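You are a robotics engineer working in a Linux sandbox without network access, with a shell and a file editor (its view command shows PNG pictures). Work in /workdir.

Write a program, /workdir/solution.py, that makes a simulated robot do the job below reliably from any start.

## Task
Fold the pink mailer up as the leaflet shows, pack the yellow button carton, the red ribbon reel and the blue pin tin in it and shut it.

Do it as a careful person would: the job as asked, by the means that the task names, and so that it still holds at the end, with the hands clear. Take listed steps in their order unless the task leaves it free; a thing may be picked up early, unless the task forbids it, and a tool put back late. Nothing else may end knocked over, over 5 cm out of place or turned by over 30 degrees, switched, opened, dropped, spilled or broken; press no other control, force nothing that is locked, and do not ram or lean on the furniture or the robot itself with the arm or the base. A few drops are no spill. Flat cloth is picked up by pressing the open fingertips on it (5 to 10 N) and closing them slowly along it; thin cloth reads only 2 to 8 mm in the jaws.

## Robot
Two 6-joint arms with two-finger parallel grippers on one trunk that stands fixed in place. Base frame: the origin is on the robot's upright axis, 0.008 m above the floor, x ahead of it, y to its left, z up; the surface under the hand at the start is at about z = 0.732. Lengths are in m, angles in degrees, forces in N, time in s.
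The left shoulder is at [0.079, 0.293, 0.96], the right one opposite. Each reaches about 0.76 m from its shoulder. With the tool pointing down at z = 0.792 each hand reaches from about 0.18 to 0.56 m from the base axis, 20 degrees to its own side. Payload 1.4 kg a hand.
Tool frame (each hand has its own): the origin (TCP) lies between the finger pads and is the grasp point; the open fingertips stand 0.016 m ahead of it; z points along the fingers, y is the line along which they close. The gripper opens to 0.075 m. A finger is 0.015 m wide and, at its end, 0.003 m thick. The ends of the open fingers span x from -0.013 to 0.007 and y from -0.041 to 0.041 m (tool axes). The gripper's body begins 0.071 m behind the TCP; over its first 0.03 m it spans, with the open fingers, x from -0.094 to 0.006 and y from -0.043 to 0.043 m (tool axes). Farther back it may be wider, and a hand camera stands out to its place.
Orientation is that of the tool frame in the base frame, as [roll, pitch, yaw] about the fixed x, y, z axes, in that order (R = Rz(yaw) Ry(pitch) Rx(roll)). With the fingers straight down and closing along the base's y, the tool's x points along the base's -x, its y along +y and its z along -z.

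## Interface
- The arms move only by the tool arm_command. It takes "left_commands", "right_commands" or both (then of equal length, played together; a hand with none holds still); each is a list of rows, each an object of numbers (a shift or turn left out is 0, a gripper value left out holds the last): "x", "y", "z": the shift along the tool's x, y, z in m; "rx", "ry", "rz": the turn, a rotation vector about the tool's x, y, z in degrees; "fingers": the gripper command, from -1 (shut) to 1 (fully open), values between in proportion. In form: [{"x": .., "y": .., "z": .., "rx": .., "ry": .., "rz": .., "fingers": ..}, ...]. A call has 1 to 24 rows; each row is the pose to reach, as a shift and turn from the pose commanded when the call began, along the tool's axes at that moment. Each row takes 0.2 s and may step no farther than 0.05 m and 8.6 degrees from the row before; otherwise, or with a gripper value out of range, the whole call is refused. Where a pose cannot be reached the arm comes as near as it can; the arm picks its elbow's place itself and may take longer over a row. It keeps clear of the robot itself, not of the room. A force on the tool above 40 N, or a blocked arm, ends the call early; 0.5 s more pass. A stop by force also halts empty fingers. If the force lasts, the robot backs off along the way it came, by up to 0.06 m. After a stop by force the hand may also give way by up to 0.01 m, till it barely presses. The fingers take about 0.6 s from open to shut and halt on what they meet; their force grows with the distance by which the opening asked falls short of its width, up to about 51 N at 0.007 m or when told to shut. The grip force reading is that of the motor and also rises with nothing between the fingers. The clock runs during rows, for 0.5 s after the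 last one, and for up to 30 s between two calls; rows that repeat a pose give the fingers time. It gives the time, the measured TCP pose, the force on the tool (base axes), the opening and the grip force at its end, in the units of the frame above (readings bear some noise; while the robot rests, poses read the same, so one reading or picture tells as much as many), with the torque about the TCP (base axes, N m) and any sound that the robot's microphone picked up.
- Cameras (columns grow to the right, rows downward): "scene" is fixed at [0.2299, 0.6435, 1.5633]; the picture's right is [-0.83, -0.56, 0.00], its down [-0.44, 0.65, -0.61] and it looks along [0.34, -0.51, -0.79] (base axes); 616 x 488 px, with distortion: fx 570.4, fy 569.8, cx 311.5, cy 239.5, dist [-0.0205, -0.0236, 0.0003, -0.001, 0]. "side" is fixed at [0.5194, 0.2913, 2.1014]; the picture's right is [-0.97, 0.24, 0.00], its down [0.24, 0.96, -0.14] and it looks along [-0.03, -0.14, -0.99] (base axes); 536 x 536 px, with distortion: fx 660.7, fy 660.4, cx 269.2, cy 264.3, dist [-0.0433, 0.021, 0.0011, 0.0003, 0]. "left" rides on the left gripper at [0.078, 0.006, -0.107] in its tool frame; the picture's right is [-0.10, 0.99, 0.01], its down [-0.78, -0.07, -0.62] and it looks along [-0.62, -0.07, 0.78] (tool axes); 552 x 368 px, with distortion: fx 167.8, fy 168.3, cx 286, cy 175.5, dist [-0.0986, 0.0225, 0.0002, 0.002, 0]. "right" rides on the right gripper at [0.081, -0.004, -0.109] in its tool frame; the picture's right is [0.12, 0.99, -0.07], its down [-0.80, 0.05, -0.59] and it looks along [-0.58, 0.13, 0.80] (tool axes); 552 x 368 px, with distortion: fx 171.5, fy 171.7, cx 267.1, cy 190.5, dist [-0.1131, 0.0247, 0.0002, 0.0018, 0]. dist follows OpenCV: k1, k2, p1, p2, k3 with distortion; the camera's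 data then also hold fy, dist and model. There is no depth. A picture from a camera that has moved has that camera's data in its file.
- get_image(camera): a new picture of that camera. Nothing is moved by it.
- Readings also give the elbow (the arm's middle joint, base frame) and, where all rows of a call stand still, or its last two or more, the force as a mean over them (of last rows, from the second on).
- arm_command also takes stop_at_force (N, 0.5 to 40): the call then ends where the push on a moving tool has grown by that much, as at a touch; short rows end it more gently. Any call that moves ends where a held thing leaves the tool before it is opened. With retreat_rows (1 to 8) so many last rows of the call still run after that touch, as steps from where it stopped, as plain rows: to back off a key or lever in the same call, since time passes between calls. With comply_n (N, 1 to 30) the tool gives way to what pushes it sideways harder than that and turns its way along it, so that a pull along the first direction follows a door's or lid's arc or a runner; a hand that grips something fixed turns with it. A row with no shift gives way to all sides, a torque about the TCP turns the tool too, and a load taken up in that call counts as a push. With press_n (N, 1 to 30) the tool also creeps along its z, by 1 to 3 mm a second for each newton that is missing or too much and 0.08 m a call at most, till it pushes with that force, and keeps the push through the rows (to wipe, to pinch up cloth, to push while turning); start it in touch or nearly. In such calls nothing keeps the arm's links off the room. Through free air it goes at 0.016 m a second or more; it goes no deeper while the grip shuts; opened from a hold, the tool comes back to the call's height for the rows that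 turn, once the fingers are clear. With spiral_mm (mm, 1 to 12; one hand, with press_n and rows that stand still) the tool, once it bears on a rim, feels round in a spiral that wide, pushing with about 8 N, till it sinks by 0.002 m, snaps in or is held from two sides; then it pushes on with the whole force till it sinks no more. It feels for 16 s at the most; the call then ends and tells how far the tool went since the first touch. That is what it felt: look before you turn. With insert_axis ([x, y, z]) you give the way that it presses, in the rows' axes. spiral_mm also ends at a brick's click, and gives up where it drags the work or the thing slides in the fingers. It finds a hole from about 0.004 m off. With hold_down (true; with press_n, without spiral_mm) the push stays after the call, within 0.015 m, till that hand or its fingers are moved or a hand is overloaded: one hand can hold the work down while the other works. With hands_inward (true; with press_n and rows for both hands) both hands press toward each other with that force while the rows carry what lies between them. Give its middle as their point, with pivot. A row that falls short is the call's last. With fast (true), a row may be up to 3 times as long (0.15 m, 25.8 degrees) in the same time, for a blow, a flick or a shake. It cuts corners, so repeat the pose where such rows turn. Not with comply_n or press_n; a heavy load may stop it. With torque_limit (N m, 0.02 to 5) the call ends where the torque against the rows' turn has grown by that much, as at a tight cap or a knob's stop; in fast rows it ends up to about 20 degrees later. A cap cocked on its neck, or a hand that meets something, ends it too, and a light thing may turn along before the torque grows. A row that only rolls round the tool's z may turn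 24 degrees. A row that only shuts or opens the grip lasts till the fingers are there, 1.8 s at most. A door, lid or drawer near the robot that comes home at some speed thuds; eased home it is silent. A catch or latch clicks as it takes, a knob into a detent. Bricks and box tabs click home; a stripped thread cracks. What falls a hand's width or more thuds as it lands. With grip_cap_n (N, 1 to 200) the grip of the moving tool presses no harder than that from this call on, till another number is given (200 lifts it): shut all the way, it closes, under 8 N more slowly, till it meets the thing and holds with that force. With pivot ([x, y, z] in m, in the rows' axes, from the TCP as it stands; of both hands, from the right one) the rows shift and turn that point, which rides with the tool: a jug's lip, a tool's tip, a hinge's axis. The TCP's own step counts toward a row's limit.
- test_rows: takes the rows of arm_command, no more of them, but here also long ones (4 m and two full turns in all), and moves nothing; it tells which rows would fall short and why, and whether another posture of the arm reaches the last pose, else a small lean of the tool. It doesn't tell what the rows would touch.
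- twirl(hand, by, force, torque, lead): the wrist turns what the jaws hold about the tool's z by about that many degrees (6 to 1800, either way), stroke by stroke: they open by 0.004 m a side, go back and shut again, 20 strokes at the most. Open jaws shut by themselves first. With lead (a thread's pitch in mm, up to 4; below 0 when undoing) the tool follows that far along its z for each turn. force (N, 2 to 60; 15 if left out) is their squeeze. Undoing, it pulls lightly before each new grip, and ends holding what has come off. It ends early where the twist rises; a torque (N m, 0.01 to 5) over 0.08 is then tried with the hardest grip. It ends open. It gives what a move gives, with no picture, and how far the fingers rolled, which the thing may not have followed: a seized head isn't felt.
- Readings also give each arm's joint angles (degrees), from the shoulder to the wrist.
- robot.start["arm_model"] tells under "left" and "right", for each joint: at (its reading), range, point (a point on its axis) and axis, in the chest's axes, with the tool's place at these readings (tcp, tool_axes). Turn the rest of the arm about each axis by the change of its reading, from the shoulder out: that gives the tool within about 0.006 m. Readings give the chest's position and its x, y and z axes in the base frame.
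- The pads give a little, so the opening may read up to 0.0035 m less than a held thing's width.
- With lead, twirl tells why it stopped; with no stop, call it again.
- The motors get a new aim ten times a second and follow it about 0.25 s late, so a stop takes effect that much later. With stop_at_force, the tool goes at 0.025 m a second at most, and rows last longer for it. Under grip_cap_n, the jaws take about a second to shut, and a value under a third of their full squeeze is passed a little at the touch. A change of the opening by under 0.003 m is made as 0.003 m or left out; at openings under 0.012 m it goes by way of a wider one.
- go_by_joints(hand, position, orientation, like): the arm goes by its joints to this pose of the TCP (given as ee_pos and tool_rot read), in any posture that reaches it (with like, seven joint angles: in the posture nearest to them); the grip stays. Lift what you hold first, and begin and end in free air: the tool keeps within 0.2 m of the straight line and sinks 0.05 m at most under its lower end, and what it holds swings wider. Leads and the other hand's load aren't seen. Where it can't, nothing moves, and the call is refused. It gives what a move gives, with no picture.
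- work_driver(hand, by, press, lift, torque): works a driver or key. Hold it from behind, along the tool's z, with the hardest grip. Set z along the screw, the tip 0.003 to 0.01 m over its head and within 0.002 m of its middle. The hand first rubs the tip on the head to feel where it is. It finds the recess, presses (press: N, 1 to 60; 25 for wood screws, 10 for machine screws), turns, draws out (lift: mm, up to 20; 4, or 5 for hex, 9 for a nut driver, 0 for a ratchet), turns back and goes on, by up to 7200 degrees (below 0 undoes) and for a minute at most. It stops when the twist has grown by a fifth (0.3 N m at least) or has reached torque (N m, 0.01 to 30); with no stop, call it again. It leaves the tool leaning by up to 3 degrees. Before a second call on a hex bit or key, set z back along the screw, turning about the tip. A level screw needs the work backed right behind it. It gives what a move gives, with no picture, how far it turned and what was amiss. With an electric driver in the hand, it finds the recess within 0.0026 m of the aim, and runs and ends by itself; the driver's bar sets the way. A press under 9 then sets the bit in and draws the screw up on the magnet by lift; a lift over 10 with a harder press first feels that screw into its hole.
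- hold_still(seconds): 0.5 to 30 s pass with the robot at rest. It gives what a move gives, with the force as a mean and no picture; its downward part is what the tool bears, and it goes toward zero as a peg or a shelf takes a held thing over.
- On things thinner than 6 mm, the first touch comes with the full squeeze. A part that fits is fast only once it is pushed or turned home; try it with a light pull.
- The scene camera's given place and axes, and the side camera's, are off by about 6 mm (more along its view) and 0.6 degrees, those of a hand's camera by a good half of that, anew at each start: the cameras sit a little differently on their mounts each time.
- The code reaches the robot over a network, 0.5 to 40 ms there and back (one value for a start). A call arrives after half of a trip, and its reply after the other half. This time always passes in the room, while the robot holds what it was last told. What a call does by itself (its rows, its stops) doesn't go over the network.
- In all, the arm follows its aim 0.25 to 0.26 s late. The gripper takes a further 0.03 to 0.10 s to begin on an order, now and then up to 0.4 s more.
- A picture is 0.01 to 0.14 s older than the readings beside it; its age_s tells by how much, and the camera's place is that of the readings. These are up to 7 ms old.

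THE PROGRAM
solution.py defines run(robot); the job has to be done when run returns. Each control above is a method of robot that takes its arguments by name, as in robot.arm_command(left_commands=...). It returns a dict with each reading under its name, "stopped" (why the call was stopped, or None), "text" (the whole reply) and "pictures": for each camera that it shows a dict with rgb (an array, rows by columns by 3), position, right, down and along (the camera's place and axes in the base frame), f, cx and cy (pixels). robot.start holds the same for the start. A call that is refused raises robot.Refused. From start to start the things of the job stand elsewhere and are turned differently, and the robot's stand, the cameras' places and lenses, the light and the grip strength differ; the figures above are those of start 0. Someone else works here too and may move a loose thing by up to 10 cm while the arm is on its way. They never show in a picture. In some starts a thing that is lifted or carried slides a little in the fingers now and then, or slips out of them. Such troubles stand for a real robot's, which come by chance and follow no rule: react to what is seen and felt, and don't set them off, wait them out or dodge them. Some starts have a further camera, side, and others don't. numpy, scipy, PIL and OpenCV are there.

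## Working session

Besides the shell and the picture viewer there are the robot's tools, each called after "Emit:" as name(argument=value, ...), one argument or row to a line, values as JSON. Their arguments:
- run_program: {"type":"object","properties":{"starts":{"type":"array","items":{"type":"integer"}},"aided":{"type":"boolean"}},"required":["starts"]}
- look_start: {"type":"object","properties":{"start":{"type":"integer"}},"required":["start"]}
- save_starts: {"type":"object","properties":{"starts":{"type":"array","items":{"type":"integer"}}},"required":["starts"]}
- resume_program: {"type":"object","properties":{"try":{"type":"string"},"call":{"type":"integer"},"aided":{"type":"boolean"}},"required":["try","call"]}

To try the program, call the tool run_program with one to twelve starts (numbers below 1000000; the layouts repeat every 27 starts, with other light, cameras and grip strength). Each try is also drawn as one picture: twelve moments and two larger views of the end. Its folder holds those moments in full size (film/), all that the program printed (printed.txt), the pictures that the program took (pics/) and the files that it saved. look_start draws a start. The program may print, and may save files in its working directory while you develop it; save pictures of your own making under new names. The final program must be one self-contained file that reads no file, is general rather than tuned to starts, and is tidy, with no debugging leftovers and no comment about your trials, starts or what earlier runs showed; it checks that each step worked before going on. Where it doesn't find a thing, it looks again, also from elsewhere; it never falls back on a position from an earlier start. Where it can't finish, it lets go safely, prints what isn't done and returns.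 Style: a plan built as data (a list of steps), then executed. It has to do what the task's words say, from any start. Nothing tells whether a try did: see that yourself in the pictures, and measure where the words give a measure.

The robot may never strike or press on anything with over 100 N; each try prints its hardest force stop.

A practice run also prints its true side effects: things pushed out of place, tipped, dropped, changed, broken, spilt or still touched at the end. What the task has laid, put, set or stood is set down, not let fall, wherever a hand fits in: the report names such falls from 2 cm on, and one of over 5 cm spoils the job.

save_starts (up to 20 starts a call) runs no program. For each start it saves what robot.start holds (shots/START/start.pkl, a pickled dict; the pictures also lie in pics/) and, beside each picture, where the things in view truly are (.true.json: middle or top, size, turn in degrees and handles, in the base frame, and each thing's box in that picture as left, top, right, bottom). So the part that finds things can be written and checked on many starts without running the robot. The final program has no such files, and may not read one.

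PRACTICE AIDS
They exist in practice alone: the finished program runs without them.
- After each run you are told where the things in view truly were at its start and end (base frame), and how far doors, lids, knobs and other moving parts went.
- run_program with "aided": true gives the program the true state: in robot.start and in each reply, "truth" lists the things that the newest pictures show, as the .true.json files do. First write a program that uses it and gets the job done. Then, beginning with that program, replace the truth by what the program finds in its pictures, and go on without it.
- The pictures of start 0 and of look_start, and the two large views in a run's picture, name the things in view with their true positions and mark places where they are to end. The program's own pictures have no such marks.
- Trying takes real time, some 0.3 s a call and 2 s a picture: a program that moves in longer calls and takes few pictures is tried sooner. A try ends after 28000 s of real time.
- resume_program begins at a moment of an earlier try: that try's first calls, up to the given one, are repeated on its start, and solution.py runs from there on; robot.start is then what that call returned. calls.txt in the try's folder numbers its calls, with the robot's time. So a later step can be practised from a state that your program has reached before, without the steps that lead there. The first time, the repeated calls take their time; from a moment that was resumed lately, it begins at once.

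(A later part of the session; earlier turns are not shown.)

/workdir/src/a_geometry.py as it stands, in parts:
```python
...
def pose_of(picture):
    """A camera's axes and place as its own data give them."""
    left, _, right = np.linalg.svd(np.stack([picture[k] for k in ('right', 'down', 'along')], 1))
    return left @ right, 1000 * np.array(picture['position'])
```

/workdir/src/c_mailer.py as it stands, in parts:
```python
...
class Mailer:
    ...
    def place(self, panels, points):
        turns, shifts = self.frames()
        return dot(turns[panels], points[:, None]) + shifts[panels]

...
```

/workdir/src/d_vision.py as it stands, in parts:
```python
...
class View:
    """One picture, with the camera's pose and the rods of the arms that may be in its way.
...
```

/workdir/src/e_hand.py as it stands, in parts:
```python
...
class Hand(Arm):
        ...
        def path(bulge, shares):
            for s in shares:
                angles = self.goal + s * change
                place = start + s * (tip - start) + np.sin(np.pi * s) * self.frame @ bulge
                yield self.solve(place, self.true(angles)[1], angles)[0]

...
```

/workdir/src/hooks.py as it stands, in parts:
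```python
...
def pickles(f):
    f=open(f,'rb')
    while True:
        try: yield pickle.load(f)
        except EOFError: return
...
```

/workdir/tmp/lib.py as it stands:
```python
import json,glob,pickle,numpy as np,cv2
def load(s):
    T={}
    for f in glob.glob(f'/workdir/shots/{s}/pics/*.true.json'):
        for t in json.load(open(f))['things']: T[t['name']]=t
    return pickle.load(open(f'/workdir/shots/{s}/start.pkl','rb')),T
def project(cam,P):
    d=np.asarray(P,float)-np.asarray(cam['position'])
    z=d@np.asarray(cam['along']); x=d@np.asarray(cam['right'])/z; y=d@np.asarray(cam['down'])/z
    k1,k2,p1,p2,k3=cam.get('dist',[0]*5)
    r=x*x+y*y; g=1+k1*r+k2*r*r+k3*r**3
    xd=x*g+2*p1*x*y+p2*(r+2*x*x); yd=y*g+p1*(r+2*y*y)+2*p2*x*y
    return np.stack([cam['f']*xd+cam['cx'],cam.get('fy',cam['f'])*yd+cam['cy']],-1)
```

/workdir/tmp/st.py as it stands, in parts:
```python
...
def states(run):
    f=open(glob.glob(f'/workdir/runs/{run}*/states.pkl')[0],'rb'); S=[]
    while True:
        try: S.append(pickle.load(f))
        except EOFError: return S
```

```bash
cd /workdir; cat src/i_packing.py src/j_lid.py src/z_plan.py src/hooks.py
```

```text
from h_walls import *


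# ---------------------------------------------------------------- the things to pack

THICKNESS, BOARD = 16, 9
LOOK_IN = Way((-15, -45, 110), leaning(-90, 8, 0))


@dataclass(eq=False)
class Thing:
    """tint: how much a colour is its own. berth: u, v, and the hand's pitch and lean there."""
    name: str
    size: tuple
    tint: callable
    berth: tuple

    @property
    def round(self):
        return self.size[0] == self.size[1]


THINGS = [
    Thing('yellow button carton', (75, 49), lambda red, blue: ramp(-blue - 2 * abs(red - .03), .08, .35),
          (2, 52, 34, -10)),
    Thing('red ribbon reel', (46, 46), lambda red, blue: ramp(red + np.minimum(blue, 0), .35, .6),
          (24, -51, 39, 10)),
    Thing('blue pin tin', (46, 46), lambda red, blue: ramp(np.minimum(2.5 * blue, blue - red), .08, .35),
          (-14, -10, 26, 0))]


@dataclass
class Sighting:
    """How well a thing's outline fits, and where in the room its top is."""
    thing: Thing
    score: float
    top: np.ndarray
    yaw: float

    def balls(self):
        ring = np.array([rot(Z, angle) @ X for angle in range(0, 360, 15)])
        if not self.thing.round:
            ring /= 1.2 * abs(ring).max(1)[:, None]
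        ring = ring * (*np.divide(self.thing.size, 2) - 4, 0) @ rot(Z, self.yaw).T
        return np.c_[self.top - 7 * Z + np.r_[ring, ring[::3] / 2], np.full(32, 8)]


def match(mailer, thing, views, middle, cell, count, scales, yaws):
    """Where the thing's outline fits its colour best, on a grid round the middle."""
    def grid(count):
        return cell * np.moveaxis(np.mgrid[-count:count + 1, -count:count + 1, :1][..., 0], 0, -1)

    points, total, weight = (middle + grid(count)).reshape(-1, 3), 0, .03
    for view in views:
        colour, plain = view.colours(points)
        plain &= mailer.first_hit(view.eye, points, 1) < 0
        sharp = plain * (view.picture['f'] / norm(points - view.eye, axis=1)) ** 2
        total, weight = total + sharp * thing.tint(colour[:, 0], colour[:, 1]), weight + sharp
    chart = cv2.morphologyEx((total / weight).reshape(2 * count + 1, -1), cv2.MORPH_CLOSE,
                             cv2.getStructuringElement(cv2.MORPH_ELLIPSE, (12 // cell | 1,) * 2))
    found = []
    for size, yaw in product(np.outer(scales, thing.size), [0] if thing.round else yaws):
        near = (grid(54 // cell) @ rot(Z, yaw))[..., :2]
        beyond = norm(near, axis=-1) - size[0] / 2 if thing.round else (abs(near) - size / 2).max(-1)
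        inside = ramp(beyond, cell / 2, -cell / 2)
        rim, around = inside * (beyond > -10), (1 - inside) * (beyond < 7)
        scores = cv2.filter2D(chart, -1, rim / rim.sum() - around / around.sum(), borderType=cv2.BORDER_CONSTANT)
        found.append(Sighting(thing, scores.max(), points[scores.argmax()], yaw))
    return max(found, key=lambda sighting: sighting.score)


def spot(job, thing, views):
    """Finds a thing on the table, on the board or in the mailer; None if it is not to be seen."""
    found = []
    for height in job.mailer.origin[2] + THICKNESS + np.array([0, BOARD - HALF_CARD]):
        rough = match(job.mailer, thing, views, (470, -70, height), 4, 89, [1], range(0, 180, 15))
        found.append(match(job.mailer, thing, views, rough.top, 1, 60, (.9, .97, 1.04, 1.11),
                           rough.yaw + np.arange(-12, 13, 3)))
    low, high = found
    on_board = job.table.at(job.table.to_things, high.top) < 0 or high.score > low.score + .03
    best = high if on_board and not job.mailer.holds(low.top) else low
    return best if best.score > .33 else None


def take_stock(job):
    views = job.look()
    return {thing: seen for thing in THINGS if (seen := spot(job, thing, views))}


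def seek(hand, thing):
    """Looks for the things, from elsewhere too till this one is seen."""
    for lookout in None, PARK.but((60, 90, 0), gap=75), LOOK_IN, PARK.but((-20, 160, 20)):
        if lookout:
            hand.swing(lookout)
        if thing in (stock := take_stock(hand.job)):
            return stock
    raise Trouble(f'the {thing.name} is not in sight')


def gripping(bottom, heading, pitch, lean, gap):
    """Jaws on both sides of a thing, with the fingers' lowest corner just above what it lies on."""
    axes = rot(Z, heading) @ leaning(0, pitch, lean)
    corner = max(-7 * axes[2, 0], 13 * axes[2, 0]) + 15 * abs(axes[2, 1])
    return Way(bottom + 3 * axes[:, 2] * (1, 1, 0) + (2 + corner) * Z, axes, gap)


def plan_grasp(hand, stock, thing):
    """The best grip that the arm can reach without touching anything else."""
    job, seen = hand.job, stock[thing]
    bottom = (seen.top - THICKNESS * Z - job.frame.origin) @ hand.frame
    balls = np.vstack([TRUNK + (0, 0, 0, 15), job.mailer.balls()]
                      + [other.balls() for other in stock.values() if other is not seen])
    along = (hand.sign * (seen.yaw - job.frame.yaw)) % 180
    headings, leans = (range(-120, 61, 15), [0]) if thing.round else ((along, along - 180), (0, -8, 8))

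    def cost(option):
        heading, pitch, lean = option
        angles, miss = hand.posture(gripping(bottom, *option, 72))
        room = clearance(hand.rods(angles, 72), balls)
        if miss > 1 or room < 0:
            return np.inf
        return (abs(pitch - thing.berth[2] + 2) + 2 * abs(lean) + 4 * max(0, 8 - room)
                + abs(angles[5]) / 10 + 40 * miss)

    options = list(product(headings, range(-10, 47, 8), leans))
    costs = list(map(cost, options))
    best = options[np.argmin(costs)]
    return gripping(bottom, *best, 72) if min(costs) < np.inf else None


def nudge(hand, seen, berth):
    """Drags and turns a thing that cannot be gripped where it lies, with the fingertips on its top."""
    top = (seen.top - hand.job.frame.origin) @ hand.frame
    if hand.job.mailer.holds(seen.top):
        start, by = Way(top + 3 * Z, leaning(0, 31 + top[0] / 3, -top[1] / 5), 16), 0
        shift = (berth - top) * (1, 1, 0)
    else:
        x, y, _ = outward = seen.top - hand.pivots[0]
        askew = (np.degrees(np.arctan2(y, x)) - seen.yaw + 90) % 180 - 90
        by = 0 if seen.thing.round else hand.sign * np.clip(askew, -36, 36)
        start = reaching(hand, top).but(gap=30).turned(-by / 2 * Z, top)
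        shift = unit(outward * (1, 1, 0)) @ hand.frame * np.clip(420 - np.hypot(x, y), -12, 12)
    end = start.turned(by * Z, top).but(shift)
    hand.swing(start.but(70 * Z))
    hand.press(start, 5)
    hand.go(end.but(force=-5 * Z), speed=25, spin=20)
    hand.go(end, end.but(90 * Z))


def pack(hand, thing):
    """Takes a thing from wherever it lies and sets it down on its berth in the mailer."""
    job, (u, v, pitch, lean) = hand.job, thing.berth
    berth = np.array([u, v, 0])

    def settled():
        middle, rim = ((points - job.frame.origin) @ hand.frame
                       for points in (stock[thing].top, stock[thing].balls()[:, :3]))
        under_lid = (rim[:, 0] < -44) | (rim[:, 0] < 15) & (abs(rim[:, 1]) > 74)
        return norm((middle - berth)[:2]) < 14 and not under_lid.any()

    def carry(*ways):
        hand.go(*ways, speed=90, spin=45)
        if hand.width < width - 12:
            raise Trouble(f'the {thing.name} has slipped out of the fingers')

    stock = seek(hand, thing)
    for _ in range(4):
        if settled():
            hand.park()
            return None
        grasp = plan_grasp(hand, stock, thing)
        if not grasp:
            nudge(hand, stock[thing], berth)
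            return f'the {thing.name} had to be moved first'
        if norm(hand.here().place - grasp.place - 85 * Z) < 20:
            break
        hand.swing(grasp.but(85 * Z))
        stock = seek(hand, thing)
    hand.go(grasp.but(85 * Z), grasp.but(24 * Z), speed=90, spin=50)
    hand.creep(grasp)
    hand.go(grasp.but(gap=0), grasp.but(gap=0), keep=True, grip=9)
    width = hand.width
    if not 33 < width < 62:
        raise Trouble(f'the {thing.name} is not between the fingers')
    down = gripping(np.clip(berth, width / 2 - 75, 75 - width / 2), 0, pitch, lean, 0)
    carry(grasp.but(85 * Z, gap=0))
    carry(Way((-20, grasp.place[1], 100), down.axes), down.but((-10, 0, 85)))
    job.look()
    carry(down.but((-10, 0, 85)), down.but(42 * Z))
    hand.creep(down.but(19 * Z))
    free = down.but(gap=width + 9)
    hand.go(down, down, free, free, keep=True, speed=30)
    hand.go(free.but(30 * Z), free.but((-10, 0, 95), gap=20), speed=80, grip=45)
    hand.swing(LOOK_IN)
    stock = seek(hand, thing)
    hand.park()
    return None if settled() else f'the {thing.name} is not where it belongs'
from i_packing import *


# ---------------------------------------------------------------- the lid

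HINGE = np.array([59, 5, 63.2])
POST = Way((-14, 30, 150), leaning(-90, 15, 34))


def along(angle):
    """The direction of a panel that has come so far from upright toward the front."""
    return rot(Y, -angle) @ Z


def fold_wing(hand):
    """Sweeps a wing of the upright lid inward, well past square."""
    def at(angle, push=0):
        swung = rot(Z, angle)
        place = (interp(angle, (0, 12, 60, 100, 150), (61, 51, 49, 60, 67)), 82, 115) + swung @ (3, 37, 0)
        axes = leaning(interp(angle, (0, 120), (55, 70)), interp(angle, (0, 70, 150), (-15, -5, 35)), 52)
        return Way(place, axes, 0, -push * swung @ X)

    hand.swing(at(0).but((20, 45, 20)))
    hand.go(at(0).but(20 * X), speed=90)
    hand.follow([at(0)] + [at(angle, 2.8) for angle in (12, 26, 40, 55, 70, 85, 100)], within=8)
    hand.follow([at(angle, 2.5) for angle in (115, 130, 142, 154)], within=4)
    hand.job.wait(SETTING_TIME)
    hand.go(*(at(angle) for angle in (135, 115, 95, 80)), at(80).but((0, 60, 10)), speed=70)
    hand.park()
    hand.job.expect({f'{hand.side} wing': 88})
    hand.job.look({f'{hand.side} wing': range(0, 111, 6)})


def bend_tuck(hand):
    """Takes the tuck flap by its faces and rolls it toward the front."""
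    def at(lid, tuck, gap=0, twist=0):
        place = HINGE + 51 * Y + 114.6 * along(lid - 1) + 23 * along(lid + tuck - 1)
        return Way(place, leaning(-90, lid + tuck, 56), gap, torque=-twist * Y)

    now = hand.job.mailer.folds['lid'], hand.job.mailer.folds['tuck']
    hand.swing(at(*now, 40).back(75))
    hand.go(at(*now, 40), speed=80)
    hand.go(at(*now, 12), at(*now), grip=35)
    if not 1 < hand.width < 8:
        raise Trouble('the tuck flap is not between the fingers')
    hand.go(*(at(*stage, twist=.2) for stage in np.linspace(now, (-26, 106), 6)[1:]), spin=45)
    hand.job.wait(2 * SETTING_TIME)
    hand.go(at(-14, 86), at(-3, 68), at(-3, 68, 24), at(-3, 68, 24).back(75), speed=80, spin=50)
    hand.park()
    hand.job.expect({'lid': -4, 'tuck': 59})
    hand.job.look({'lid': range(-16, 9, 4), 'tuck': range(0, 91, 10)})


def straddle(lid, tuck, on_tuck=0, on_lid=0, gap=None):
    """One finger outside the tuck flap, the other on the lid's back."""
    pitch, inward = max(-8, lid - 32), along(lid + 90)
    reach = 114.6 * along(lid) + 40 * along(lid + tuck) - HALF_CARD * along(lid + tuck + 90)
    gap = gap or (reach @ inward + HALF_CARD) / (along(pitch + 90) @ inward)
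    return one_finger(HINGE + reach, leaning(-90, pitch, 45), gap, X, on_tuck * along(lid + tuck + 90) + on_lid * inward)


def lower_lid(hand):
    """Bends the tuck flap past square against the other hand, and brings the lid down with it held so."""
    job, other = hand.job, hand.other
    lid, tuck = job.mailer.folds['lid'], job.mailer.folds['tuck']
    over = straddle(lid, tuck, gap=65)
    other.swing(POST.but((-40, 90, 20)))
    hand.swing(over.but((0, 90, 35)))
    job.check()
    other.go(POST.but(-30 * X), POST, speed=90)
    hand.go(over.but(30 * Z), over.but(8 * Z), speed=80)
    stages = (4, tuck + 4, 1), (7, 75, 2.5), (6, 86, 3.5), (6, 96, 4)
    hand.follow([straddle(*stage, gap=65) for stage in stages], grip=25)
    other.go(POST.but(-30 * X), POST.but((-40, 150, 0)), speed=120)
    hand.follow([straddle(angle, interp(angle, (10, 40, 70), (106, 112, 112)), 3, 2.5) for angle in range(10, 71, 10)])


def shut_lid(hand):
    """Brings the lid down and presses it home."""
    def on_lid(lid, pitch, gap, push, radius=78):
        place = HINGE + radius * along(lid) - HALF_CARD * along(lid + 90)
        return one_finger(place, leaning(-90, pitch, 45), gap, -X, push * along(lid + 90))

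    job = hand.job
    if job.mailer.folds['lid'] < 64:
        lower_lid(hand)
        hand.go(on_lid(73, 22, 50, 3), on_lid(75, 8, 58, 3), on_lid(78, 5, 72, 3), keep=True)
    else:
        hand.swing(on_lid(50, 3, 72, 0).but(30 * Z))
    for stage in (84, 3, 72, 4, 86), (91, 3, 72, 6, 92), (91, 3, 72, 12, 92):
        hand.go(on_lid(*stage))
    job.wait(2 * SETTING_TIME)
    hand.go(*(on_lid(angle, 3, 72, 0, 92) for angle in (90, 80, 60, 40)), on_lid(40, 3, 72, 0, 92).but((0, 90, 40)))
    hand.other.park()
    hand.park()
    job.wait(SETTING_TIME)
    job.expect({'lid': 90, 'tuck': 90})
    job.look({'lid': range(0, 93, 3)})
from j_lid import *


# ---------------------------------------------------------------- the plan

@dataclass
class Step:
    """what: in words. hold: how the other hand holds the mailer. goal: fold -> its least angle."""
    what: str
    action: callable
    side: str = None
    details: tuple = ()
    hold: Way = None
    goal: dict = field(default_factory=dict)
    tries: int = 4


def side_steps(side):
    folded = {f'{side} outer': 80}
    return [Step(f'make room for the {side} wall', make_room, side, (FOR_SIDE_WALL[side],), CLAMP),
            Step(f'roll the {side} wall over', roll_side, side, hold=CLAMP, goal=folded),
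            Step(f'lock the {side} wall', lock_side, side, hold=CLAMP, goal=folded)]


PLAN = [
    Step('find the mailer', calibrate),
    Step('slide the blank within reach', slide_blank, tries=5),
    Step('lift the front wall off the table', lift_front, 'left', goal={'front': 10}, tries=14),
    Step('fold the front wall up', fold_front, 'right', hold=ON_BASE, goal={'front': 70}),
    Step('make room for the back wall', make_room, 'right', (FOR_END_WALLS,), CLAMP),
    Step('lift the back wall off the table', lift_back, 'right', hold=CLAMP, goal={'back': 15}),
    Step('fold the back wall up', fold_back, 'left', hold=ON_FLAP, goal={'back': 70}),
    *(Step(f'fold the {side} {wall} ear in', fold_ear, side, (wall,), ON_FLAP, {f'{side} {wall} ear': 72})
      for side in HANDS for wall in ('back', 'front')),
    Step('set the back wall upright', straighten_back, 'left', hold=ON_FLAP, goal={'back': 78}),
    *side_steps('right'),
    *side_steps('left'),
    Step('move the box between the arms', make_room, 'left', (FOR_LID,), CLAMP),
    *(Step(f'pack the {thing.name}', pack, 'right', (thing,), tries=8) for thing in THINGS),
    *(Step(f'see that the {thing.name} still lies right', pack, 'right', (thing,)) for thing in THINGS[:-1]),
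    *(Step(f'fold the {side} lid wing in', fold_wing, side, hold=CLAMP, goal={f'{side} wing': 76})
      for side in reversed(HANDS)),
    Step('bend the tuck flap', bend_tuck, 'left', hold=CLAMP, goal={'tuck': 45}),
    Step('shut the lid', shut_lid, 'right', goal={'lid': 82}),
]


def attempt(job, step):
    if step.side:
        hand = job.hands[step.side]
        hold(hand, None)
        hold(hand.other, step.hold)
        if not step.hold:
            hand.other.park()
    amiss = step.action(hand if step.side else job, *step.details)
    for name, least in step.goal.items():
        if job.mailer.folds[name] < least:
            return f'the {name} crease stands at {job.mailer.folds[name]:.0f} degrees'
    return amiss


def clear_hands(job):
    for hand in sorted(job.hands.values(), key=lambda hand: hand.holding is not None):
        with suppress(Trouble):
            hand.let_go()


def carry_out(job, step):
    """Tries a step till it is seen to have worked. Gives what was amiss last, or None."""
    for _ in range(step.tries):
        try:
            amiss = attempt(job, step)
        except Trouble as trouble:
            amiss = str(trouble)
            clear_hands(job)
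        if not amiss:
            return None
        print(f'{step.what}: {amiss}')
    return amiss


def run(robot):
    job = Job(robot)
    for number, step in enumerate(PLAN):
        if carry_out(job, step):
            clear_hands(job)
            print('Not done:', '; '.join(left.what for left in PLAN[number:]))
            return
    print('The mailer is folded, packed and shut.')
"""development only: logging against the truth, saving, resuming"""
import pickle,glob,time,traceback,sys,copy
import z_plan as Zp
from z_plan import *
import f_job, e_hand
np.set_printoptions(precision=1,suppress=True,linewidth=220)
NAME={'front wall':'front','back wall':'back','tuck flap':'tuck'}
for w in HANDS: NAME.update({f'{w} outer wall':f'{w} outer',f'{w} wall top':f'{w} top',f'{w} inner wall':f'{w} inner',f'{w} lid wing':f'{w} wing'})
def short(k): p=k.split(); return k if len(p)==1 else p[0][0].upper()+(p[1][0]+p[2] if len(p)==3 else p[1])
f0=lambda v,n=0:','.join(f'{x:.{n}f}' for x in v)
class Spy:
    def __init__(s,robot):
        s.r=robot; s.start=robot.start; s.Refused=getattr(robot,'Refused',KeyError); s.n=s.k=0; s.T={}; s.ang={}; s.told={}; s.off=None; s.note(robot.start)
    def note(s,o):
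        if 'clock' in o: s.last=o
        for t in o.get('truth',[]):
            n=t['name'].replace('pink mailer ',''); s.T[n]=t
            if 'now' in t: s.ang[NAME.get(n,n)]=t['now']
    def __getattr__(s,k):
        if k.startswith('__'): raise AttributeError(k)
        def f(**kw):
            o=getattr(s.r,k)(**kw); s.n+=1; s.note(o)
            for p in o.get('pictures',{}).values(): p['n']=s.k; s.k+=1
            extra={k:v for k,v in o.items() if k not in s.start and 'allow a turn' not in k and 'mean force' not in k and k not in('stops so far','truth','taken')}
            if extra: log('EXTRA',extra)
            return o
        return f
SPY=None; JOB=None; OVERRIDE=False; SAVE=True
def log(*a): print(f"#{SPY.n} {SPY.last['clock']:.0f}s",*a,file=open('log.txt','a'))
def true_mailer():
    t=SPY.T['pink mailer']; m=Mailer(np.array(t['centre'])*1000,t['yaw']+90).folded(SPY.ang)
    if SPY.off: m=replace(m,origin=to_own(m.origin),yaw=m.yaw+SPY.off[1].yaw-SPY.off[0].yaw)
    return m
def to_own(p): a,b=SPY.off; return b.origin+rot(Z,b.yaw-a.yaw)@(p-a.origin)
def changes():
    new={k:v for k,v in SPY.ang.items() if abs(v-SPY.told.get(k,0))>(1 if 'top' in k else 2.5)}; SPY.told.update(new); return ' '.join(f'{short(k)}={v:.0f}' for k,v in sorted(new.items()))
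_look,_play,_fit,_attempt=Job.look,Job.play,f_job.fit,Zp.attempt
Q=[0]
def fit_(*a): r=_fit(*a); Q[0]=r[1]; return r
f_job.fit=fit_
def slim(v): return dict(picture={k:x for k,x in v.picture.items() if k!='rgb'},pose=v.pose,slack=v.slack,rods=v.rods,cast=v.cast)
def look(job,*scans,**kw):
    before=job.mailer; views=_look(job,*scans,**kw); m=job.mailer; t=None
    if SPY.T:
        if not SPY.off: SPY.off=(true_mailer(),before)
        t=true_mailer(); bad={k:t.folds[k] for k in m.folds if abs(m.folds[k]-t.folds[k])>6}; d=np.r_[(m.origin-t.origin)[:2],m.yaw-t.yaw]
        if bad or abs(d).max()>1.9 or Q[0]<.65: log(f'  look q{Q[0]:.2f}',f0(d,1),*[f'{short(k)} {m.folds[k]:.0f}/{v:.0f}' for k,v in bad.items()])
        if OVERRIDE and bad: job.mailer=job.frame=m.folded(bad)
    if SAVE: pickle.dump(dict(n=SPY.n,views=[slim(v) for v in views],before=before,after=m,true=t,scans=scans,loose=set(job.loose),T=SPY.T,off=SPY.off),open('looks.pkl','ab'))
    return views
def play(job,tracks,grip=None):
    try: _play(job,tracks,grip)
    finally:
        out=[]
        for h in tracks:
            tip,_,pv,sp=h.true(h.angles); give=np.hstack([cross(sp,tip-pv),50*sp])/1000/STIFFNESS[:,None]; eff=np.linalg.lstsq(give,h.load+h.goal-h.angles,rcond=.02)[0][:3]@h.frame
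            out.append(f"{h.side[0]} {f0((tip-job.frame.origin)@h.frame)} e{f0((tip-h.true(h.goal)[0])@h.frame)} f{f0(eff)} g{h.width:.0f}")
        fr=[f for f in traceback.extract_stack() if '/src/' in f.filename and f.filename.split('/')[-1][0] in 'ghij' and 'hooks' not in f.filename]
        c=''
        if SPY.off: t=true_mailer(); c='c'+f0(np.r_[(t.origin-job.frame.origin)@rot(Z,job.frame.yaw),t.yaw-job.frame.yaw])
        print(f"#{SPY.n}",f'{fr[-1].name}:{fr[-1].lineno}' if fr else '-',*out,c,changes(),file=open('moves.txt','a'))
def attempt(job,step):
    a0=dict(SPY.ang); r='?'
    try: r=_attempt(job,step); return r
    except Exception as e: r=repr(e)[:150]+str([f'{f.name}:{f.lineno}' for f in traceback.extract_tb(e.__traceback__) if 'hooks' not in f.filename][1:4]); raise
    finally:
        m=job.mailer
        log(f'[{PLAN.index(step) if step in PLAN else ""}]',step.action.__name__,step.side or '',*[d for d in step.details if isinstance(d,str)],'FAIL '+r if r else 'ok',f0(np.r_[m.origin[:2],m.yaw]) if m else '',*[f'{short(k)}={v:.0f}' for k,v in SPY.ang.items() if abs(v-a0.get(k,0))>2.5])
Job.look,Job.play,Zp.attempt=look,play,attempt
import g_survey
_gfit,_cal=g_survey.fit,Arm.calibrate
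def gfit(*a):
    r=_gfit(*a); v=a[1][-1]; print(f'fit q{r[1]:.2f}',f0(turn(v.axes@v.pose[0].T),1),f0(v.eye-v.pose[1]),file=open('cal.txt','a')); return r
def cal(s,sights): r=_cal(s,sights); print(f'  cal {r:.2f}',file=open('cal.txt','a')); return r
g_survey.fit,Arm.calibrate=gfit,cal
def save(job,i):
    r,job.robot=job.robot,None; pickle.dump(dict(job=job,i=i,clock=SPY.last['clock'],spy={k:getattr(SPY,k) for k in('n','T','ang','told','off')},holding={s:[k for k,v in vars(Zp).items() if v is h.holding][0] if h.holding else None for s,h in job.hands.items()}),open('states.pkl','ab')); job.robot=r
def pickles(f):
    f=open(f,'rb')
    while True:
        try: yield pickle.load(f)
        except EOFError: return
def begin(robot,run=None):
    global SPY,JOB
    SPY=Spy(robot)
    if robot.start['clock']<1: JOB=Job(SPY); return JOB,0
    q=np.array(robot.start['left_joint angles'])[JOINTS]
    d=min((d for f in glob.glob(f'/workdir/runs/{run}*/states.pkl') for d in pickles(f)),key=lambda d:abs(d['clock']-robot.start['clock'])+10*abs(d['job'].hands['left'].readings-q).sum())
    JOB=d['job']; JOB.robot=SPY; SPY.__dict__.update(d['spy']); SPY.note(robot.start); log('resumed',d['i'],d['clock'],f0(JOB.hands['left'].readings-q,1))
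    for s,k in d['holding'].items(): JOB.hands[s].holding=k and vars(Zp)[k]
    return JOB,d['i']
def main(robot,run=None,until=99,override=False,tries=None,plan=None):
    global OVERRIDE; OVERRIDE=override
    job,i=begin(robot,run); t=time.time()
    try:
        for i,step in list(enumerate(PLAN))[i:until] if plan is None else enumerate(plan,i):
            if tries: step.tries=min(step.tries,tries if step.tries<6 else 8)
            if Zp.carry_out(job,step): log('GAVE UP'); break
            save(job,i+1)
    except Exception: log('CRASH',traceback.format_exc()[-700:])
    log('end real %.0f cpu %.0f'%(time.time()-t,time.process_time())); return job
```

```bash
cd /workdir; cat lg.sh mv.sh callno.sh; cat tmp/dry.py; ./lg.sh 105 200; ls runs | tail -20
```

```text
#!/bin/bash
# lg.sh RUN: failures and the fold results in short
cd /workdir; for d in runs/$1*; do echo "== $d $(grep -E '\] .* ok' $d/log.txt | sed -E 's/^#[0-9]+ [0-9]+s \[([0-9]+)\].* ok [-0-9,]+/\1:/' | grep = | tr '\n' ' ')"; grep -E 'FAIL|EXTRA|CRASH|Error' $d/log.txt | grep -v "'heard': 'click" | sed 's/the \(left\|right\) hand is caught on something/caught/; s/Trouble//' | cut -c1-${2:-170}; done; date +%H:%M
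#!/bin/bash
# mv.sh RUN from to
awk -v a=$2 -v b=$3 '{n=substr($1,2)+0; if(n>=a&&n<=b) print}' /workdir/runs/$1*/moves.txt | sed 's/-0\b/0/g' | cut -c1-${4:-140}
#!/bin/bash
# callno.sh run step : the call number at which that step ended well
cd /workdir; python3 - "$@" <<'PY'
import sys; sys.path[:0]=['/workdir/src']
import hooks
for run in sys.argv[2:]:
    C=[l.split() for l in open(f'runs/{run}/calls.txt') if l.split() and l.split()[0].isdigit()]
    for d in hooks.pickles(f'runs/{run}/states.pkl'):
        if d['i']==int(sys.argv[1])+1: print(run,'n',d['spy']['n'],'clock',d['clock'],[' '.join(c[:2]+c[3:4]) for c in C if abs(int(c[0])-d['spy']['n'])<2],'of',C[-1][0])
PY
import sys,time,pickle; sys.path[:0]=['/workdir/src','/workdir/tmp']
from lib import load
from z_plan import *
st,T=load(7)
W={}
def note(k,v,lim):
    if v<lim: W[k]=min(W.get(k,999),round(v))
def balls(h):
    r=h.rods(h.goal,h.gap); return np.vstack([np.c_[r[:,:3]*s+r[:,3:6]*(1-s),r[:,6]] for s in np.linspace(0,1,6)])
_reach=Hand.reach
def reach(s,tip,axes,q):
    q,m=s.solve(tip,axes,q); p,R,_,_=s.true(q); lim=''.join(str(j+1) for j in range(6) if abs(q[j]-s.limits[:,j]).min()<6.1)
    note(f'{s.side[0]}J{lim}',-norm(turn(R@axes.T)),-3); return q
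Hand.reach=reach
class Dry(Job):
    def play(s,tracks,grip=None):
        for h,tr in tracks.items():
            B=balls(h.other); L=s.mailer.balls(); L=L[L[:,2]>815]
            for q,g,l in tr[::-3]:
                r=h.rods(q,g); note(h.side[0]+'T',clearance(r,TRUNK),3); note('arms',clearance(r,B),8); len(L) and note(h.side[0]+'Lid',clearance(np.r_[r[:7],r[-4:]],L),5); note(h.side[0]+'Z',(np.minimum(r[:6,2],r[:6,5])-r[:6,6]).min()-740,5)
            h.rows(tr); h.readings=h.goal; h.width=max(h.gap,2.4)
    def look(s,*a,**k): s.frame=s.mailer; return []
    def wait(s,t): pass
class R: start=st
def dry(x,y,yaw,steps,folds={}):
    j=Dry(R); j.mailer=j.frame=Mailer(np.array([x,y,740.]),yaw).folded(folds); out=[]
    for h in j.hands.values(): h.errors['tilt']*=0; h.park()
    for i in steps:
        W.clear(); s=PLAN[i]
        try: attempt(j,s)
        except Trouble as e: W[str(e)]=0
        if s.action is lift_front: j.expect({'front':17})
        if W: out.append(f'{i}:'+','.join(f'{k}{v:+}' for k,v in W.items()))
    return ' '.join(out)
if __name__=='__main__':
    from multiprocessing import Pool
    a,b=map(int,sys.argv[1:3]); P=eval(sys.argv[3]); F={} if a<12 else {k:90 for k in BLANK.names[1:] if k not in('lid','tuck','left wing','right wing')}
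    print({i:PLAN[i].action.__name__ for i in range(a,b)})
    def f(p): return dry(*p,range(a,b),F)
    P=list(P)
    for p,r in zip(P,Pool(2).map(f,P)): print(p,r)
== runs/105_start15 2: front=19 3: front=82 4: front=89 5: back=32 6: front=75 back=80 Lbear=-8 
#94 104s EXTRA {'left hand out of reach, approached as far as the arm can': "row 3 (row 3: the arm would meet the robot's body; short by 0.01 m and 2.0 degrees)"}
#94 104s [2] lift_front left FAIL ('left hand out of reach, approached as far as the arm can')['lift_front:63', 'go:132', 'play:54'] 363,217,11
#95 105s EXTRA {'left hand out of reach, approached as far as the arm can': "row 3 (row 3: the arm would meet the robot's body; short by 0.02 m and 5.0 degrees)"}
#96 106s EXTRA {'left hand out of reach, approached as far as the arm can': "row 1 (row 1: the arm would meet the robot's body; short by 0.013 m and 4.0 degrees)"}
#100 111s EXTRA {'left hand out of reach, approached as far as the arm can': "row 1 (row 1: the arm would meet the robot's body; short by 0.044 m and 9.0 degrees)"}
#100 111s [2] lift_front left FAIL ('left hand out of reach, approached as far as the arm can')['lift_front:58', 'swing:156', 'play:54'] 363,217,11
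#101 112s EXTRA {'stopped in row 2 (left hand)': 'the force on the tool passed its limit at 62 N (the readings are from after the stop); the commanded pose is now the measured one'}
#122 134s [2] lift_front left FAIL the front crease stands at 1 degrees 371,220,10
#138 147s [2] lift_front left FAIL the front crease stands at 0 degrees 369,220,10
#288 294s [7] fold_ear left back FAIL ('caught')['fold_ear:151', 'follow:178'] 367,211,8 Lbear=-1
#307 313s [7] fold_ear left back FAIL ('caught')['fold_ear:151', 'follow:178'] 367,212,8
== runs/105_start23 2: front=20 3: front=81 4: front=89 5: front=93 back=31 
#99 108s [1] slide_blank  FAIL the blank did not slide all the way 445,208,14
#230 226s [6] fold_back left FAIL ('the mailer is not in sight')['hold:18', 'look:86'] 370,214,9 Lfear=-50 front=78 back=39
#239 236s [6] fold_back left FAIL ('the mailer is not in sight')['hold:21', 'check:93', 'look:86'] 370,214,9
== runs/105_start3 2: front=20 3: front=82 4: front=89 5: back=30 6: front=78 back=80 7: back=71 Lbear=74 8: front=71 back=65 Lfear=88 9: back=72 Rbear=85 10: Rfear=87 11: back=81 12: front=89 back=76 13: back=88 Router=90 Rinner=101 Rfear=90 Rtop=78 Rbear=90 
#99 109s [1] slide_blank  FAIL the blank did not slide all the way 357,165,6
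#131 135s [2] lift_front left FAIL the front crease stands at 2 degrees 364,161,1
#495 519s EXTRA {'right hand out of reach, approached as far as the arm can': 'row 1 (row 1: the arm would meet the other arm; short by 0.036 m and 5.0 degrees)'}
#495 519s [14] lock_side right FAIL ('right hand out of reach, approached as far as the arm can')['lock_side:256', 'go:132', 'play:54'] 388,157,6 Rinner=92 Rtop=89
#496 520s EXTRA {'right hand out of reach, approached as far as the arm can': 'row 1 (row 1: the arm would meet the other arm; short by 0.017 m and 2.0 degrees)'}
#506 532s [14] lock_side right FAIL ('the mailer has been moved')['hold:27', 'check:95'] 366,167,4
== runs/105_start5 2: front=19 3: front=81 4: front=89 5: back=31 6: front=78 back=79 7: back=71 Lbear=83 8: front=71 Lfear=86 back=67 9: back=72 Rbear=83 10: Rfear=86 11: back=79 12: front=90 back=73 
#456 487s [13] roll_side right FAIL the right outer crease stands at 52 degrees 378,168,2 Router=52 Rtop=39 back=79 Rinner=72
#475 508s EXTRA {'stopped in row 1 (right hand)': 'the held thing left the tool; the commanded pose is now the measured one'}
#518 561s [13] roll_side right FAIL the right outer crease stands at 52 degrees 378,167,2
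== runs/105_start6 2: front=16 3: front=82 4: front=89 5: back=30 6: front=80 back=80 7: back=72 Lbear=85 8: front=72 Lfear=87 9: Rbear=87 10: Rfear=87 11: back=80 12: front=89 back=76 13: Router=90 Rtop=78 back=88 Rinner=101 14: Rtop=90 Rinner=89 16: Louter=90 Ltop=92 Linner=87 Lbear=90 24: Rwing=92 25: Lwing=90 26: tuck=59 27: lid=92 tuck=88 
#435 461s EXTRA {'the right forearm leant on something, up to 5 N': ''}
#436 466s EXTRA {'the right forearm leant on something, up to 6 N': ''}
#561 604s [19] pack right FAIL the yellow button carton had to be moved first 400,15,0
== runs/105_start8 2: front=20 
#99 106s [1] slide_blank  FAIL the blank did not slide all the way 358,227,-8
#124 127s EXTRA {'left hand out of reach, approached as far as the arm can': "row 3 (row 3: the arm would meet the robot's body; short by 0.022 m and 4.0 degrees)"}
#124 127s [2] lift_front left FAIL ('left hand out of reach, approached as far as the arm can')['lift_front:63', 'go:132', 'play:54'] 353,226,-5
#125 128s EXTRA {'left hand out of reach, approached as far as the arm can': "row 3 (row 3: the arm would meet the robot's body; short by 0.024 m and 6.0 degrees)"}
#126 129s EXTRA {'left hand out of reach, approached as far as the arm can': "row 1 (row 1: the arm would meet the robot's body; short by 0.018 m and 6.0 degrees)"}
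#130 134s EXTRA {'left hand out of reach, approached as far as the arm can': "row 1 (row 1: the arm would meet the robot's body; short by 0.045 m and 10.0 degrees)"}
#130 134s [2] lift_front left FAIL ('left hand out of reach, approached as far as the arm can')['lift_front:58', 'swing:156', 'play:54'] 353,226,-5
#131 135s EXTRA {'left hand out of reach, approached as far as the arm can': "row 3 (row 3: the arm would meet the robot's body; short by 0.003 m and 1.0 degrees)", 'stopped in row 4 (left hand)': 'th
#145 151s EXTRA {'left hand out of reach, approached as far as the arm can': "row 3 (row 3: the arm would meet the robot's body; short by 0.011 m and 2.0 degrees)"}
#145 151s [2] lift_front left FAIL ('left hand out of reach, approached as far as the arm can')['lift_front:63', 'go:132', 'play:54'] 362,226,-5
#146 153s EXTRA {'left hand out of reach, approached as far as the arm can': "row 3 (row 3: the arm would meet the robot's body; short by 0.023 m and 5.0 degrees)"}
#147 153s EXTRA {'left hand out of reach, approached as far as the arm can': "row 1 (row 1: the arm would meet the robot's body; short by 0.016 m and 6.0 degrees)"}
#151 158s EXTRA {'left hand out of reach, approached as far as the arm can': "row 1 (row 1: the arm would meet the robot's body; short by 0.044 m and 10.0 degrees)", 'stopped in row 2 (left hand)': 't
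#151 158s [2] lift_front left FAIL ('stopped in row 2 (left hand): the force on the tool passed its limit at 49 N (the readings are from after the stop); the commanded pose is no['lift_front:58', 'swi
#188 195s EXTRA {'right hand out of reach, approached as far as the arm can': "row 4 (row 4: the arm would meet the robot's body; short by 0.01 m and 0.0 degrees)"}
#188 195s [3] fold_front right FAIL ('right hand out of reach, approached as far as the arm can')['fold_front:84', 'go:132', 'play:54'] 368,225,-5
#189 196s EXTRA {'right hand out of reach, approached as far as the arm can': "row 1 (row 1: the arm would meet the robot's body; short by 0.018 m and 2.0 degrees)"}
#199 205s [3] fold_front right FAIL ('the mailer has been moved')['hold:21', 'check:95'] 368,238,-6
21:00
100_start0
100_start12
100_start20
100_start24
100_start5
101_start12
102_start0
102_start15
102_start20
102_start24
102_start5
102_start6
103_start0
104_start0
105_start15
105_start23
105_start3
105_start5
105_start6
105_start8
```

```bash
cd /workdir; cat tmp/top.py tmp/tb.py tmp/lib.py; python3 tmp/top.py 0 2 8 13 14 15 19 23 6
```

```text
import sys; sys.path[:0]=['/workdir/src','/workdir/tmp']
from lib import load
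from z_plan import *
ims=[]
for s in map(int,sys.argv[1:]):
    st,T=load(s); p=st['pictures']['scene']; v=View(p,pose_of(p),(1,1),np.zeros((1,7)))
    z=T['pink mailer']['centre'][2]*1000
    x,y=np.mgrid[900:150:-3,650:-350:-3]; q=v.project(np.stack([x,y,0*x+z],-1).astype(float))
    im=cv2.remap(p['rgb'][...,::-1].copy(),np.float32(q),None,1)
    for X_ in (300,400,500,600,700): cv2.line(im,(0,(900-X_)//3),(333,(900-X_)//3),(255,255,0) if X_!=700 else (0,0,255),1)
    cv2.putText(im,str(s),(5,18),0,.6,(0,255,255),2); ims.append(im)
ims+=[0*im]*(-len(ims)%4)
cv2.imwrite('tmp/a.png',np.vstack([np.hstack(ims[i:i+4]) for i in range(0,len(ims),4)]))
import sys; sys.path[:0]=['/workdir/src']
from hooks import *
ims=[]
for f in sorted(glob.glob(f'/workdir/runs/{sys.argv[1]}*/states.pkl')):
    S=list(pickles(f)); j=S[0]['job']; T=j.table
    im=np.zeros(T.SIZE+(3,),np.uint8); im[T.top]=(60,60,60); im[T.free]=(60,140,60); im[T.taken]=(40,40,120)
    im=cv2.resize(im,None,fx=3,fy=3,interpolation=0)
    for m,c in [(j.mailer,(255,255,255))]+[(S[k]['job'].mailer,c) for k,c in((1,(255,100,255)),(15,(0,255,255))) if len(S)>k]:
        for p in m.place(BLANK.panel[BLANK.cut],BLANK.point[BLANK.cut]):
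            q=((p[:2]-T.CORNER)/T.CELL+.5)*3; cv2.circle(im,(int(q[1]),int(q[0])),0,c,-1)
    im=np.ascontiguousarray(im[::-1,::-1]); cv2.putText(im,f.split('/')[-2],(5,15),0,.5,(0,255,255)); ims.append(im)
ims+=[0*im]*(-len(ims)%3)
cv2.imwrite('tmp/a.png',np.vstack([np.hstack(ims[i:i+3]) for i in range(0,len(ims),3)]))
import json,glob,pickle,numpy as np,cv2
def load(s):
    T={}
    for f in glob.glob(f'/workdir/shots/{s}/pics/*.true.json'):
        for t in json.load(open(f))['things']: T[t['name']]=t
    return pickle.load(open(f'/workdir/shots/{s}/start.pkl','rb')),T
def project(cam,P):
    d=np.asarray(P,float)-np.asarray(cam['position'])
    z=d@np.asarray(cam['along']); x=d@np.asarray(cam['right'])/z; y=d@np.asarray(cam['down'])/z
    k1,k2,p1,p2,k3=cam.get('dist',[0]*5)
    r=x*x+y*y; g=1+k1*r+k2*r*r+k3*r**3
    xd=x*g+2*p1*x*y+p2*(r+2*x*x); yd=y*g+p1*(r+2*y*y)+2*p2*x*y
    return np.stack([cam['f']*xd+cam['cx'],cam.get('fy',cam['f'])*yd+cam['cy']],-1)
```

View /workdir/tmp/a.png

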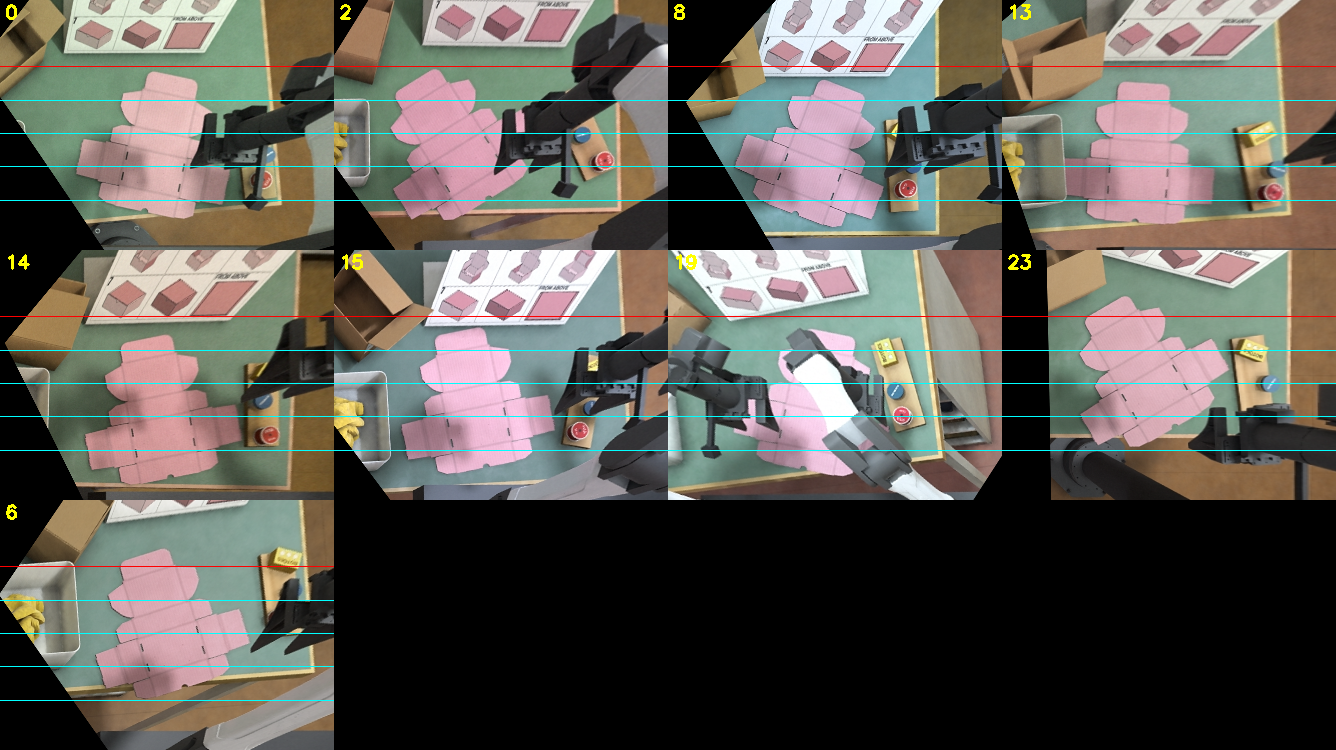

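```bash
cd /workdir; cat > tmp/tb.py <<'E'
import sys; sys.path[:0]=['/workdir/src']
from hooks import *
ims=[]
for f in sorted(sum((glob.glob(f'/workdir/runs/{a}*/states.pkl') for a in sys.argv[1:]),[])):
    S=list(pickles(f)); j=S[0]['job']; T=j.table
    im=np.zeros(T.SIZE+(3,),np.uint8); im[T.to_edge>0]=(60,140,60); im[T.to_things<0]=(40,40,120)
    im=cv2.resize(im,None,fx=2,fy=2,interpolation=0)
    for m,c in [(j.mailer,(255,255,255))]+[(S[k]['job'].mailer,c) for k,c in((1,(255,100,255)),(4,(0,255,255))) if len(S)>k]:
        for p in m.place(BLANK.panel[BLANK.cut],BLANK.point[BLANK.cut]):
            q=((p[:2]-T.CORNER)/T.CELL+.5)*2; cv2.circle(im,(int(q[1]),int(q[0])),0,c,-1)
    im=np.ascontiguousarray(im[::-1,::-1]); cv2.putText(im,f.split('/')[-2],(5,15),0,.5,(0,255,255)); ims.append(im)
ims+=[0*im]*(-len(ims)%3)
cv2.imwrite('tmp/a.png',np.vstack([np.hstack(ims[i:i+3]) for i in range(0,len(ims),3)]))
E
python3 tmp/tb.py 105; grep -E "\[[0-9]\]" runs/105_start23/log.txt | cut -c1-150
```

```text
#84 91s [0] calibrate  ok 466,204,30
#99 108s [1] slide_blank  FAIL the blank did not slide all the way 445,208,14
#114 117s [1] slide_blank  ok 436,210,11
#132 135s [2] lift_front left ok 437,210,11 front=20
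#175 174s [3] fold_front right ok 438,210,11 front=81
#199 192s [4] make_room right ok 373,210,9 front=89
#224 220s [5] lift_back right ok 370,214,9 front=93 back=31
#230 226s [6] fold_back left FAIL Trouble('the mailer is not in sight')['hold:18', 'look:86'] 370,214,9 Lfear=-50 front=78 back=39
#239 236s [6] fold_back left FAIL Trouble('the mailer is not in sight')['hold:21', 'check:93', 'look:86'] 370,214,9
```

View /workdir/tmp/a.png

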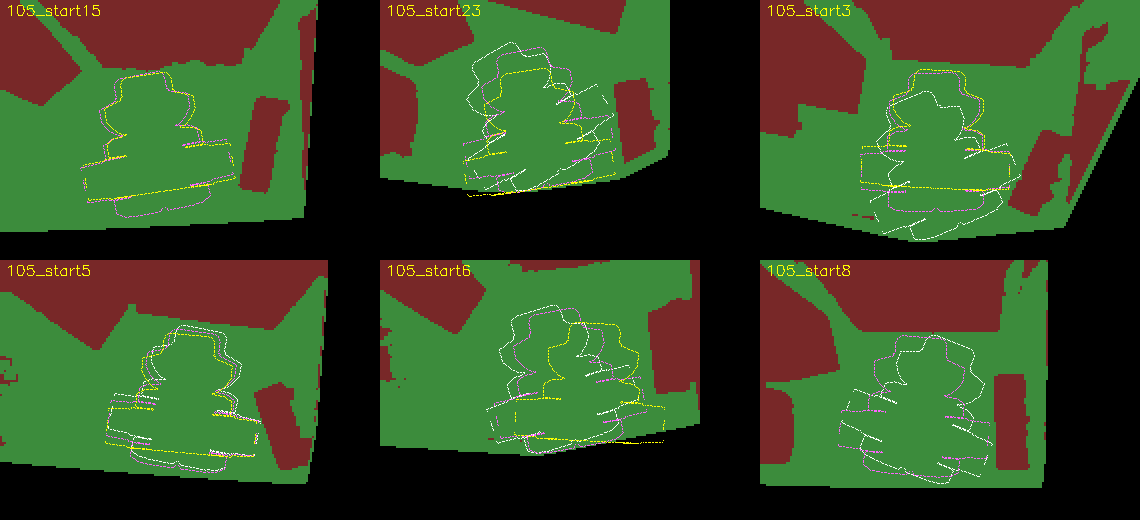

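```bash
cd /workdir; python3 - <<'E'
import sys; sys.path[:0]=['/workdir/src','/workdir/tmp']
from lib import load
st,T=load(15)
for k,v in T.items():
    if 'mailer ' not in k: print({a:b for a,b in v.items() if a!='box'})
E
ls shots | tr '\n' ' '; cat runs/105_start15/*.txt | grep -i tub | head -5; ls runs/105_start15
```

```text
{'name': 'pink mailer', 'centre': [0.366, 0.208, 0.732], 'size': [0.186, 0.118, 0.003], 'yaw': -79.0, 'tilt': 0, 'foot_top_z': [0.73, 0.733]}
{'name': 'yellow button carton', 'centre': [0.532, -0.127, 0.747], 'size': [0.067, 0.042, 0.017], 'yaw': -68.0, 'tilt': 0, 'foot_top_z': [0.739, 0.756]}
{'name': 'red ribbon reel', 'centre': [0.347, -0.077, 0.747], 'size': [0.051, 0.051, 0.017], 'yaw': -166.0, 'tilt': 0, 'foot_top_z': [0.739, 0.756]}
{'name': 'blue pin tin', 'centre': [0.413, -0.114, 0.747], 'size': [0.045, 0.045, 0.016], 'yaw': 1.0, 'tilt': 0, 'foot_top_z': [0.739, 0.755]}
{'name': 'notions board', 'centre': [0.443, -0.107, 0.734], 'size': [0.084, 0.275, 0.008], 'yaw': -100.0, 'tilt': 0, 'foot_top_z': [0.73, 0.739]}
0 1 10 11 12 13 14 15 16 17 18 19 2 20 21 22 23 24 25 26 3 4 5 6 7 8 9 cal.txt
calls.txt
film
film.png
log.txt
looks.pkl
moves.txt
pics
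printed.txt
solution.py
states.pkl
```

```bash
cd /workdir; cat > tmp/top2.py <<'E'
import sys; sys.path[:0]=['/workdir/src','/workdir/tmp']
from lib import load
from z_plan import *
ims=[]
for s in range(27):
    st,T=load(s); z=T['pink mailer']['centre'][2]*1000
    p=st['pictures'].get('side',st['pictures']['scene']); v=View(p,pose_of(p),(1,1),np.zeros((1,7)))
    x,y=np.mgrid[800:160:-4,650:-310:-4]; q=v.project(np.stack([x,y,z+75*(y>400)],-1).astype(float))
    im=cv2.remap(p['rgb'][...,::-1].copy(),np.float32(q),None,1)
    for Y_ in (500,0): cv2.line(im,((650-Y_)//4,0),((650-Y_)//4,160),(255,255,0),1)
    cv2.line(im,(0,125),(240,125),(255,255,0),1)
    cv2.putText(im,str(s),(5,18),0,.6,(0,255,255),2); ims.append(im)
ims+=[0*im]*(-len(ims)%6)
cv2.imwrite('tmp/a.png',np.vstack([np.hstack(ims[i:i+6]) for i in range(0,len(ims),6)]))
E
python3 tmp/top2.py
```

```text
(no output)
```

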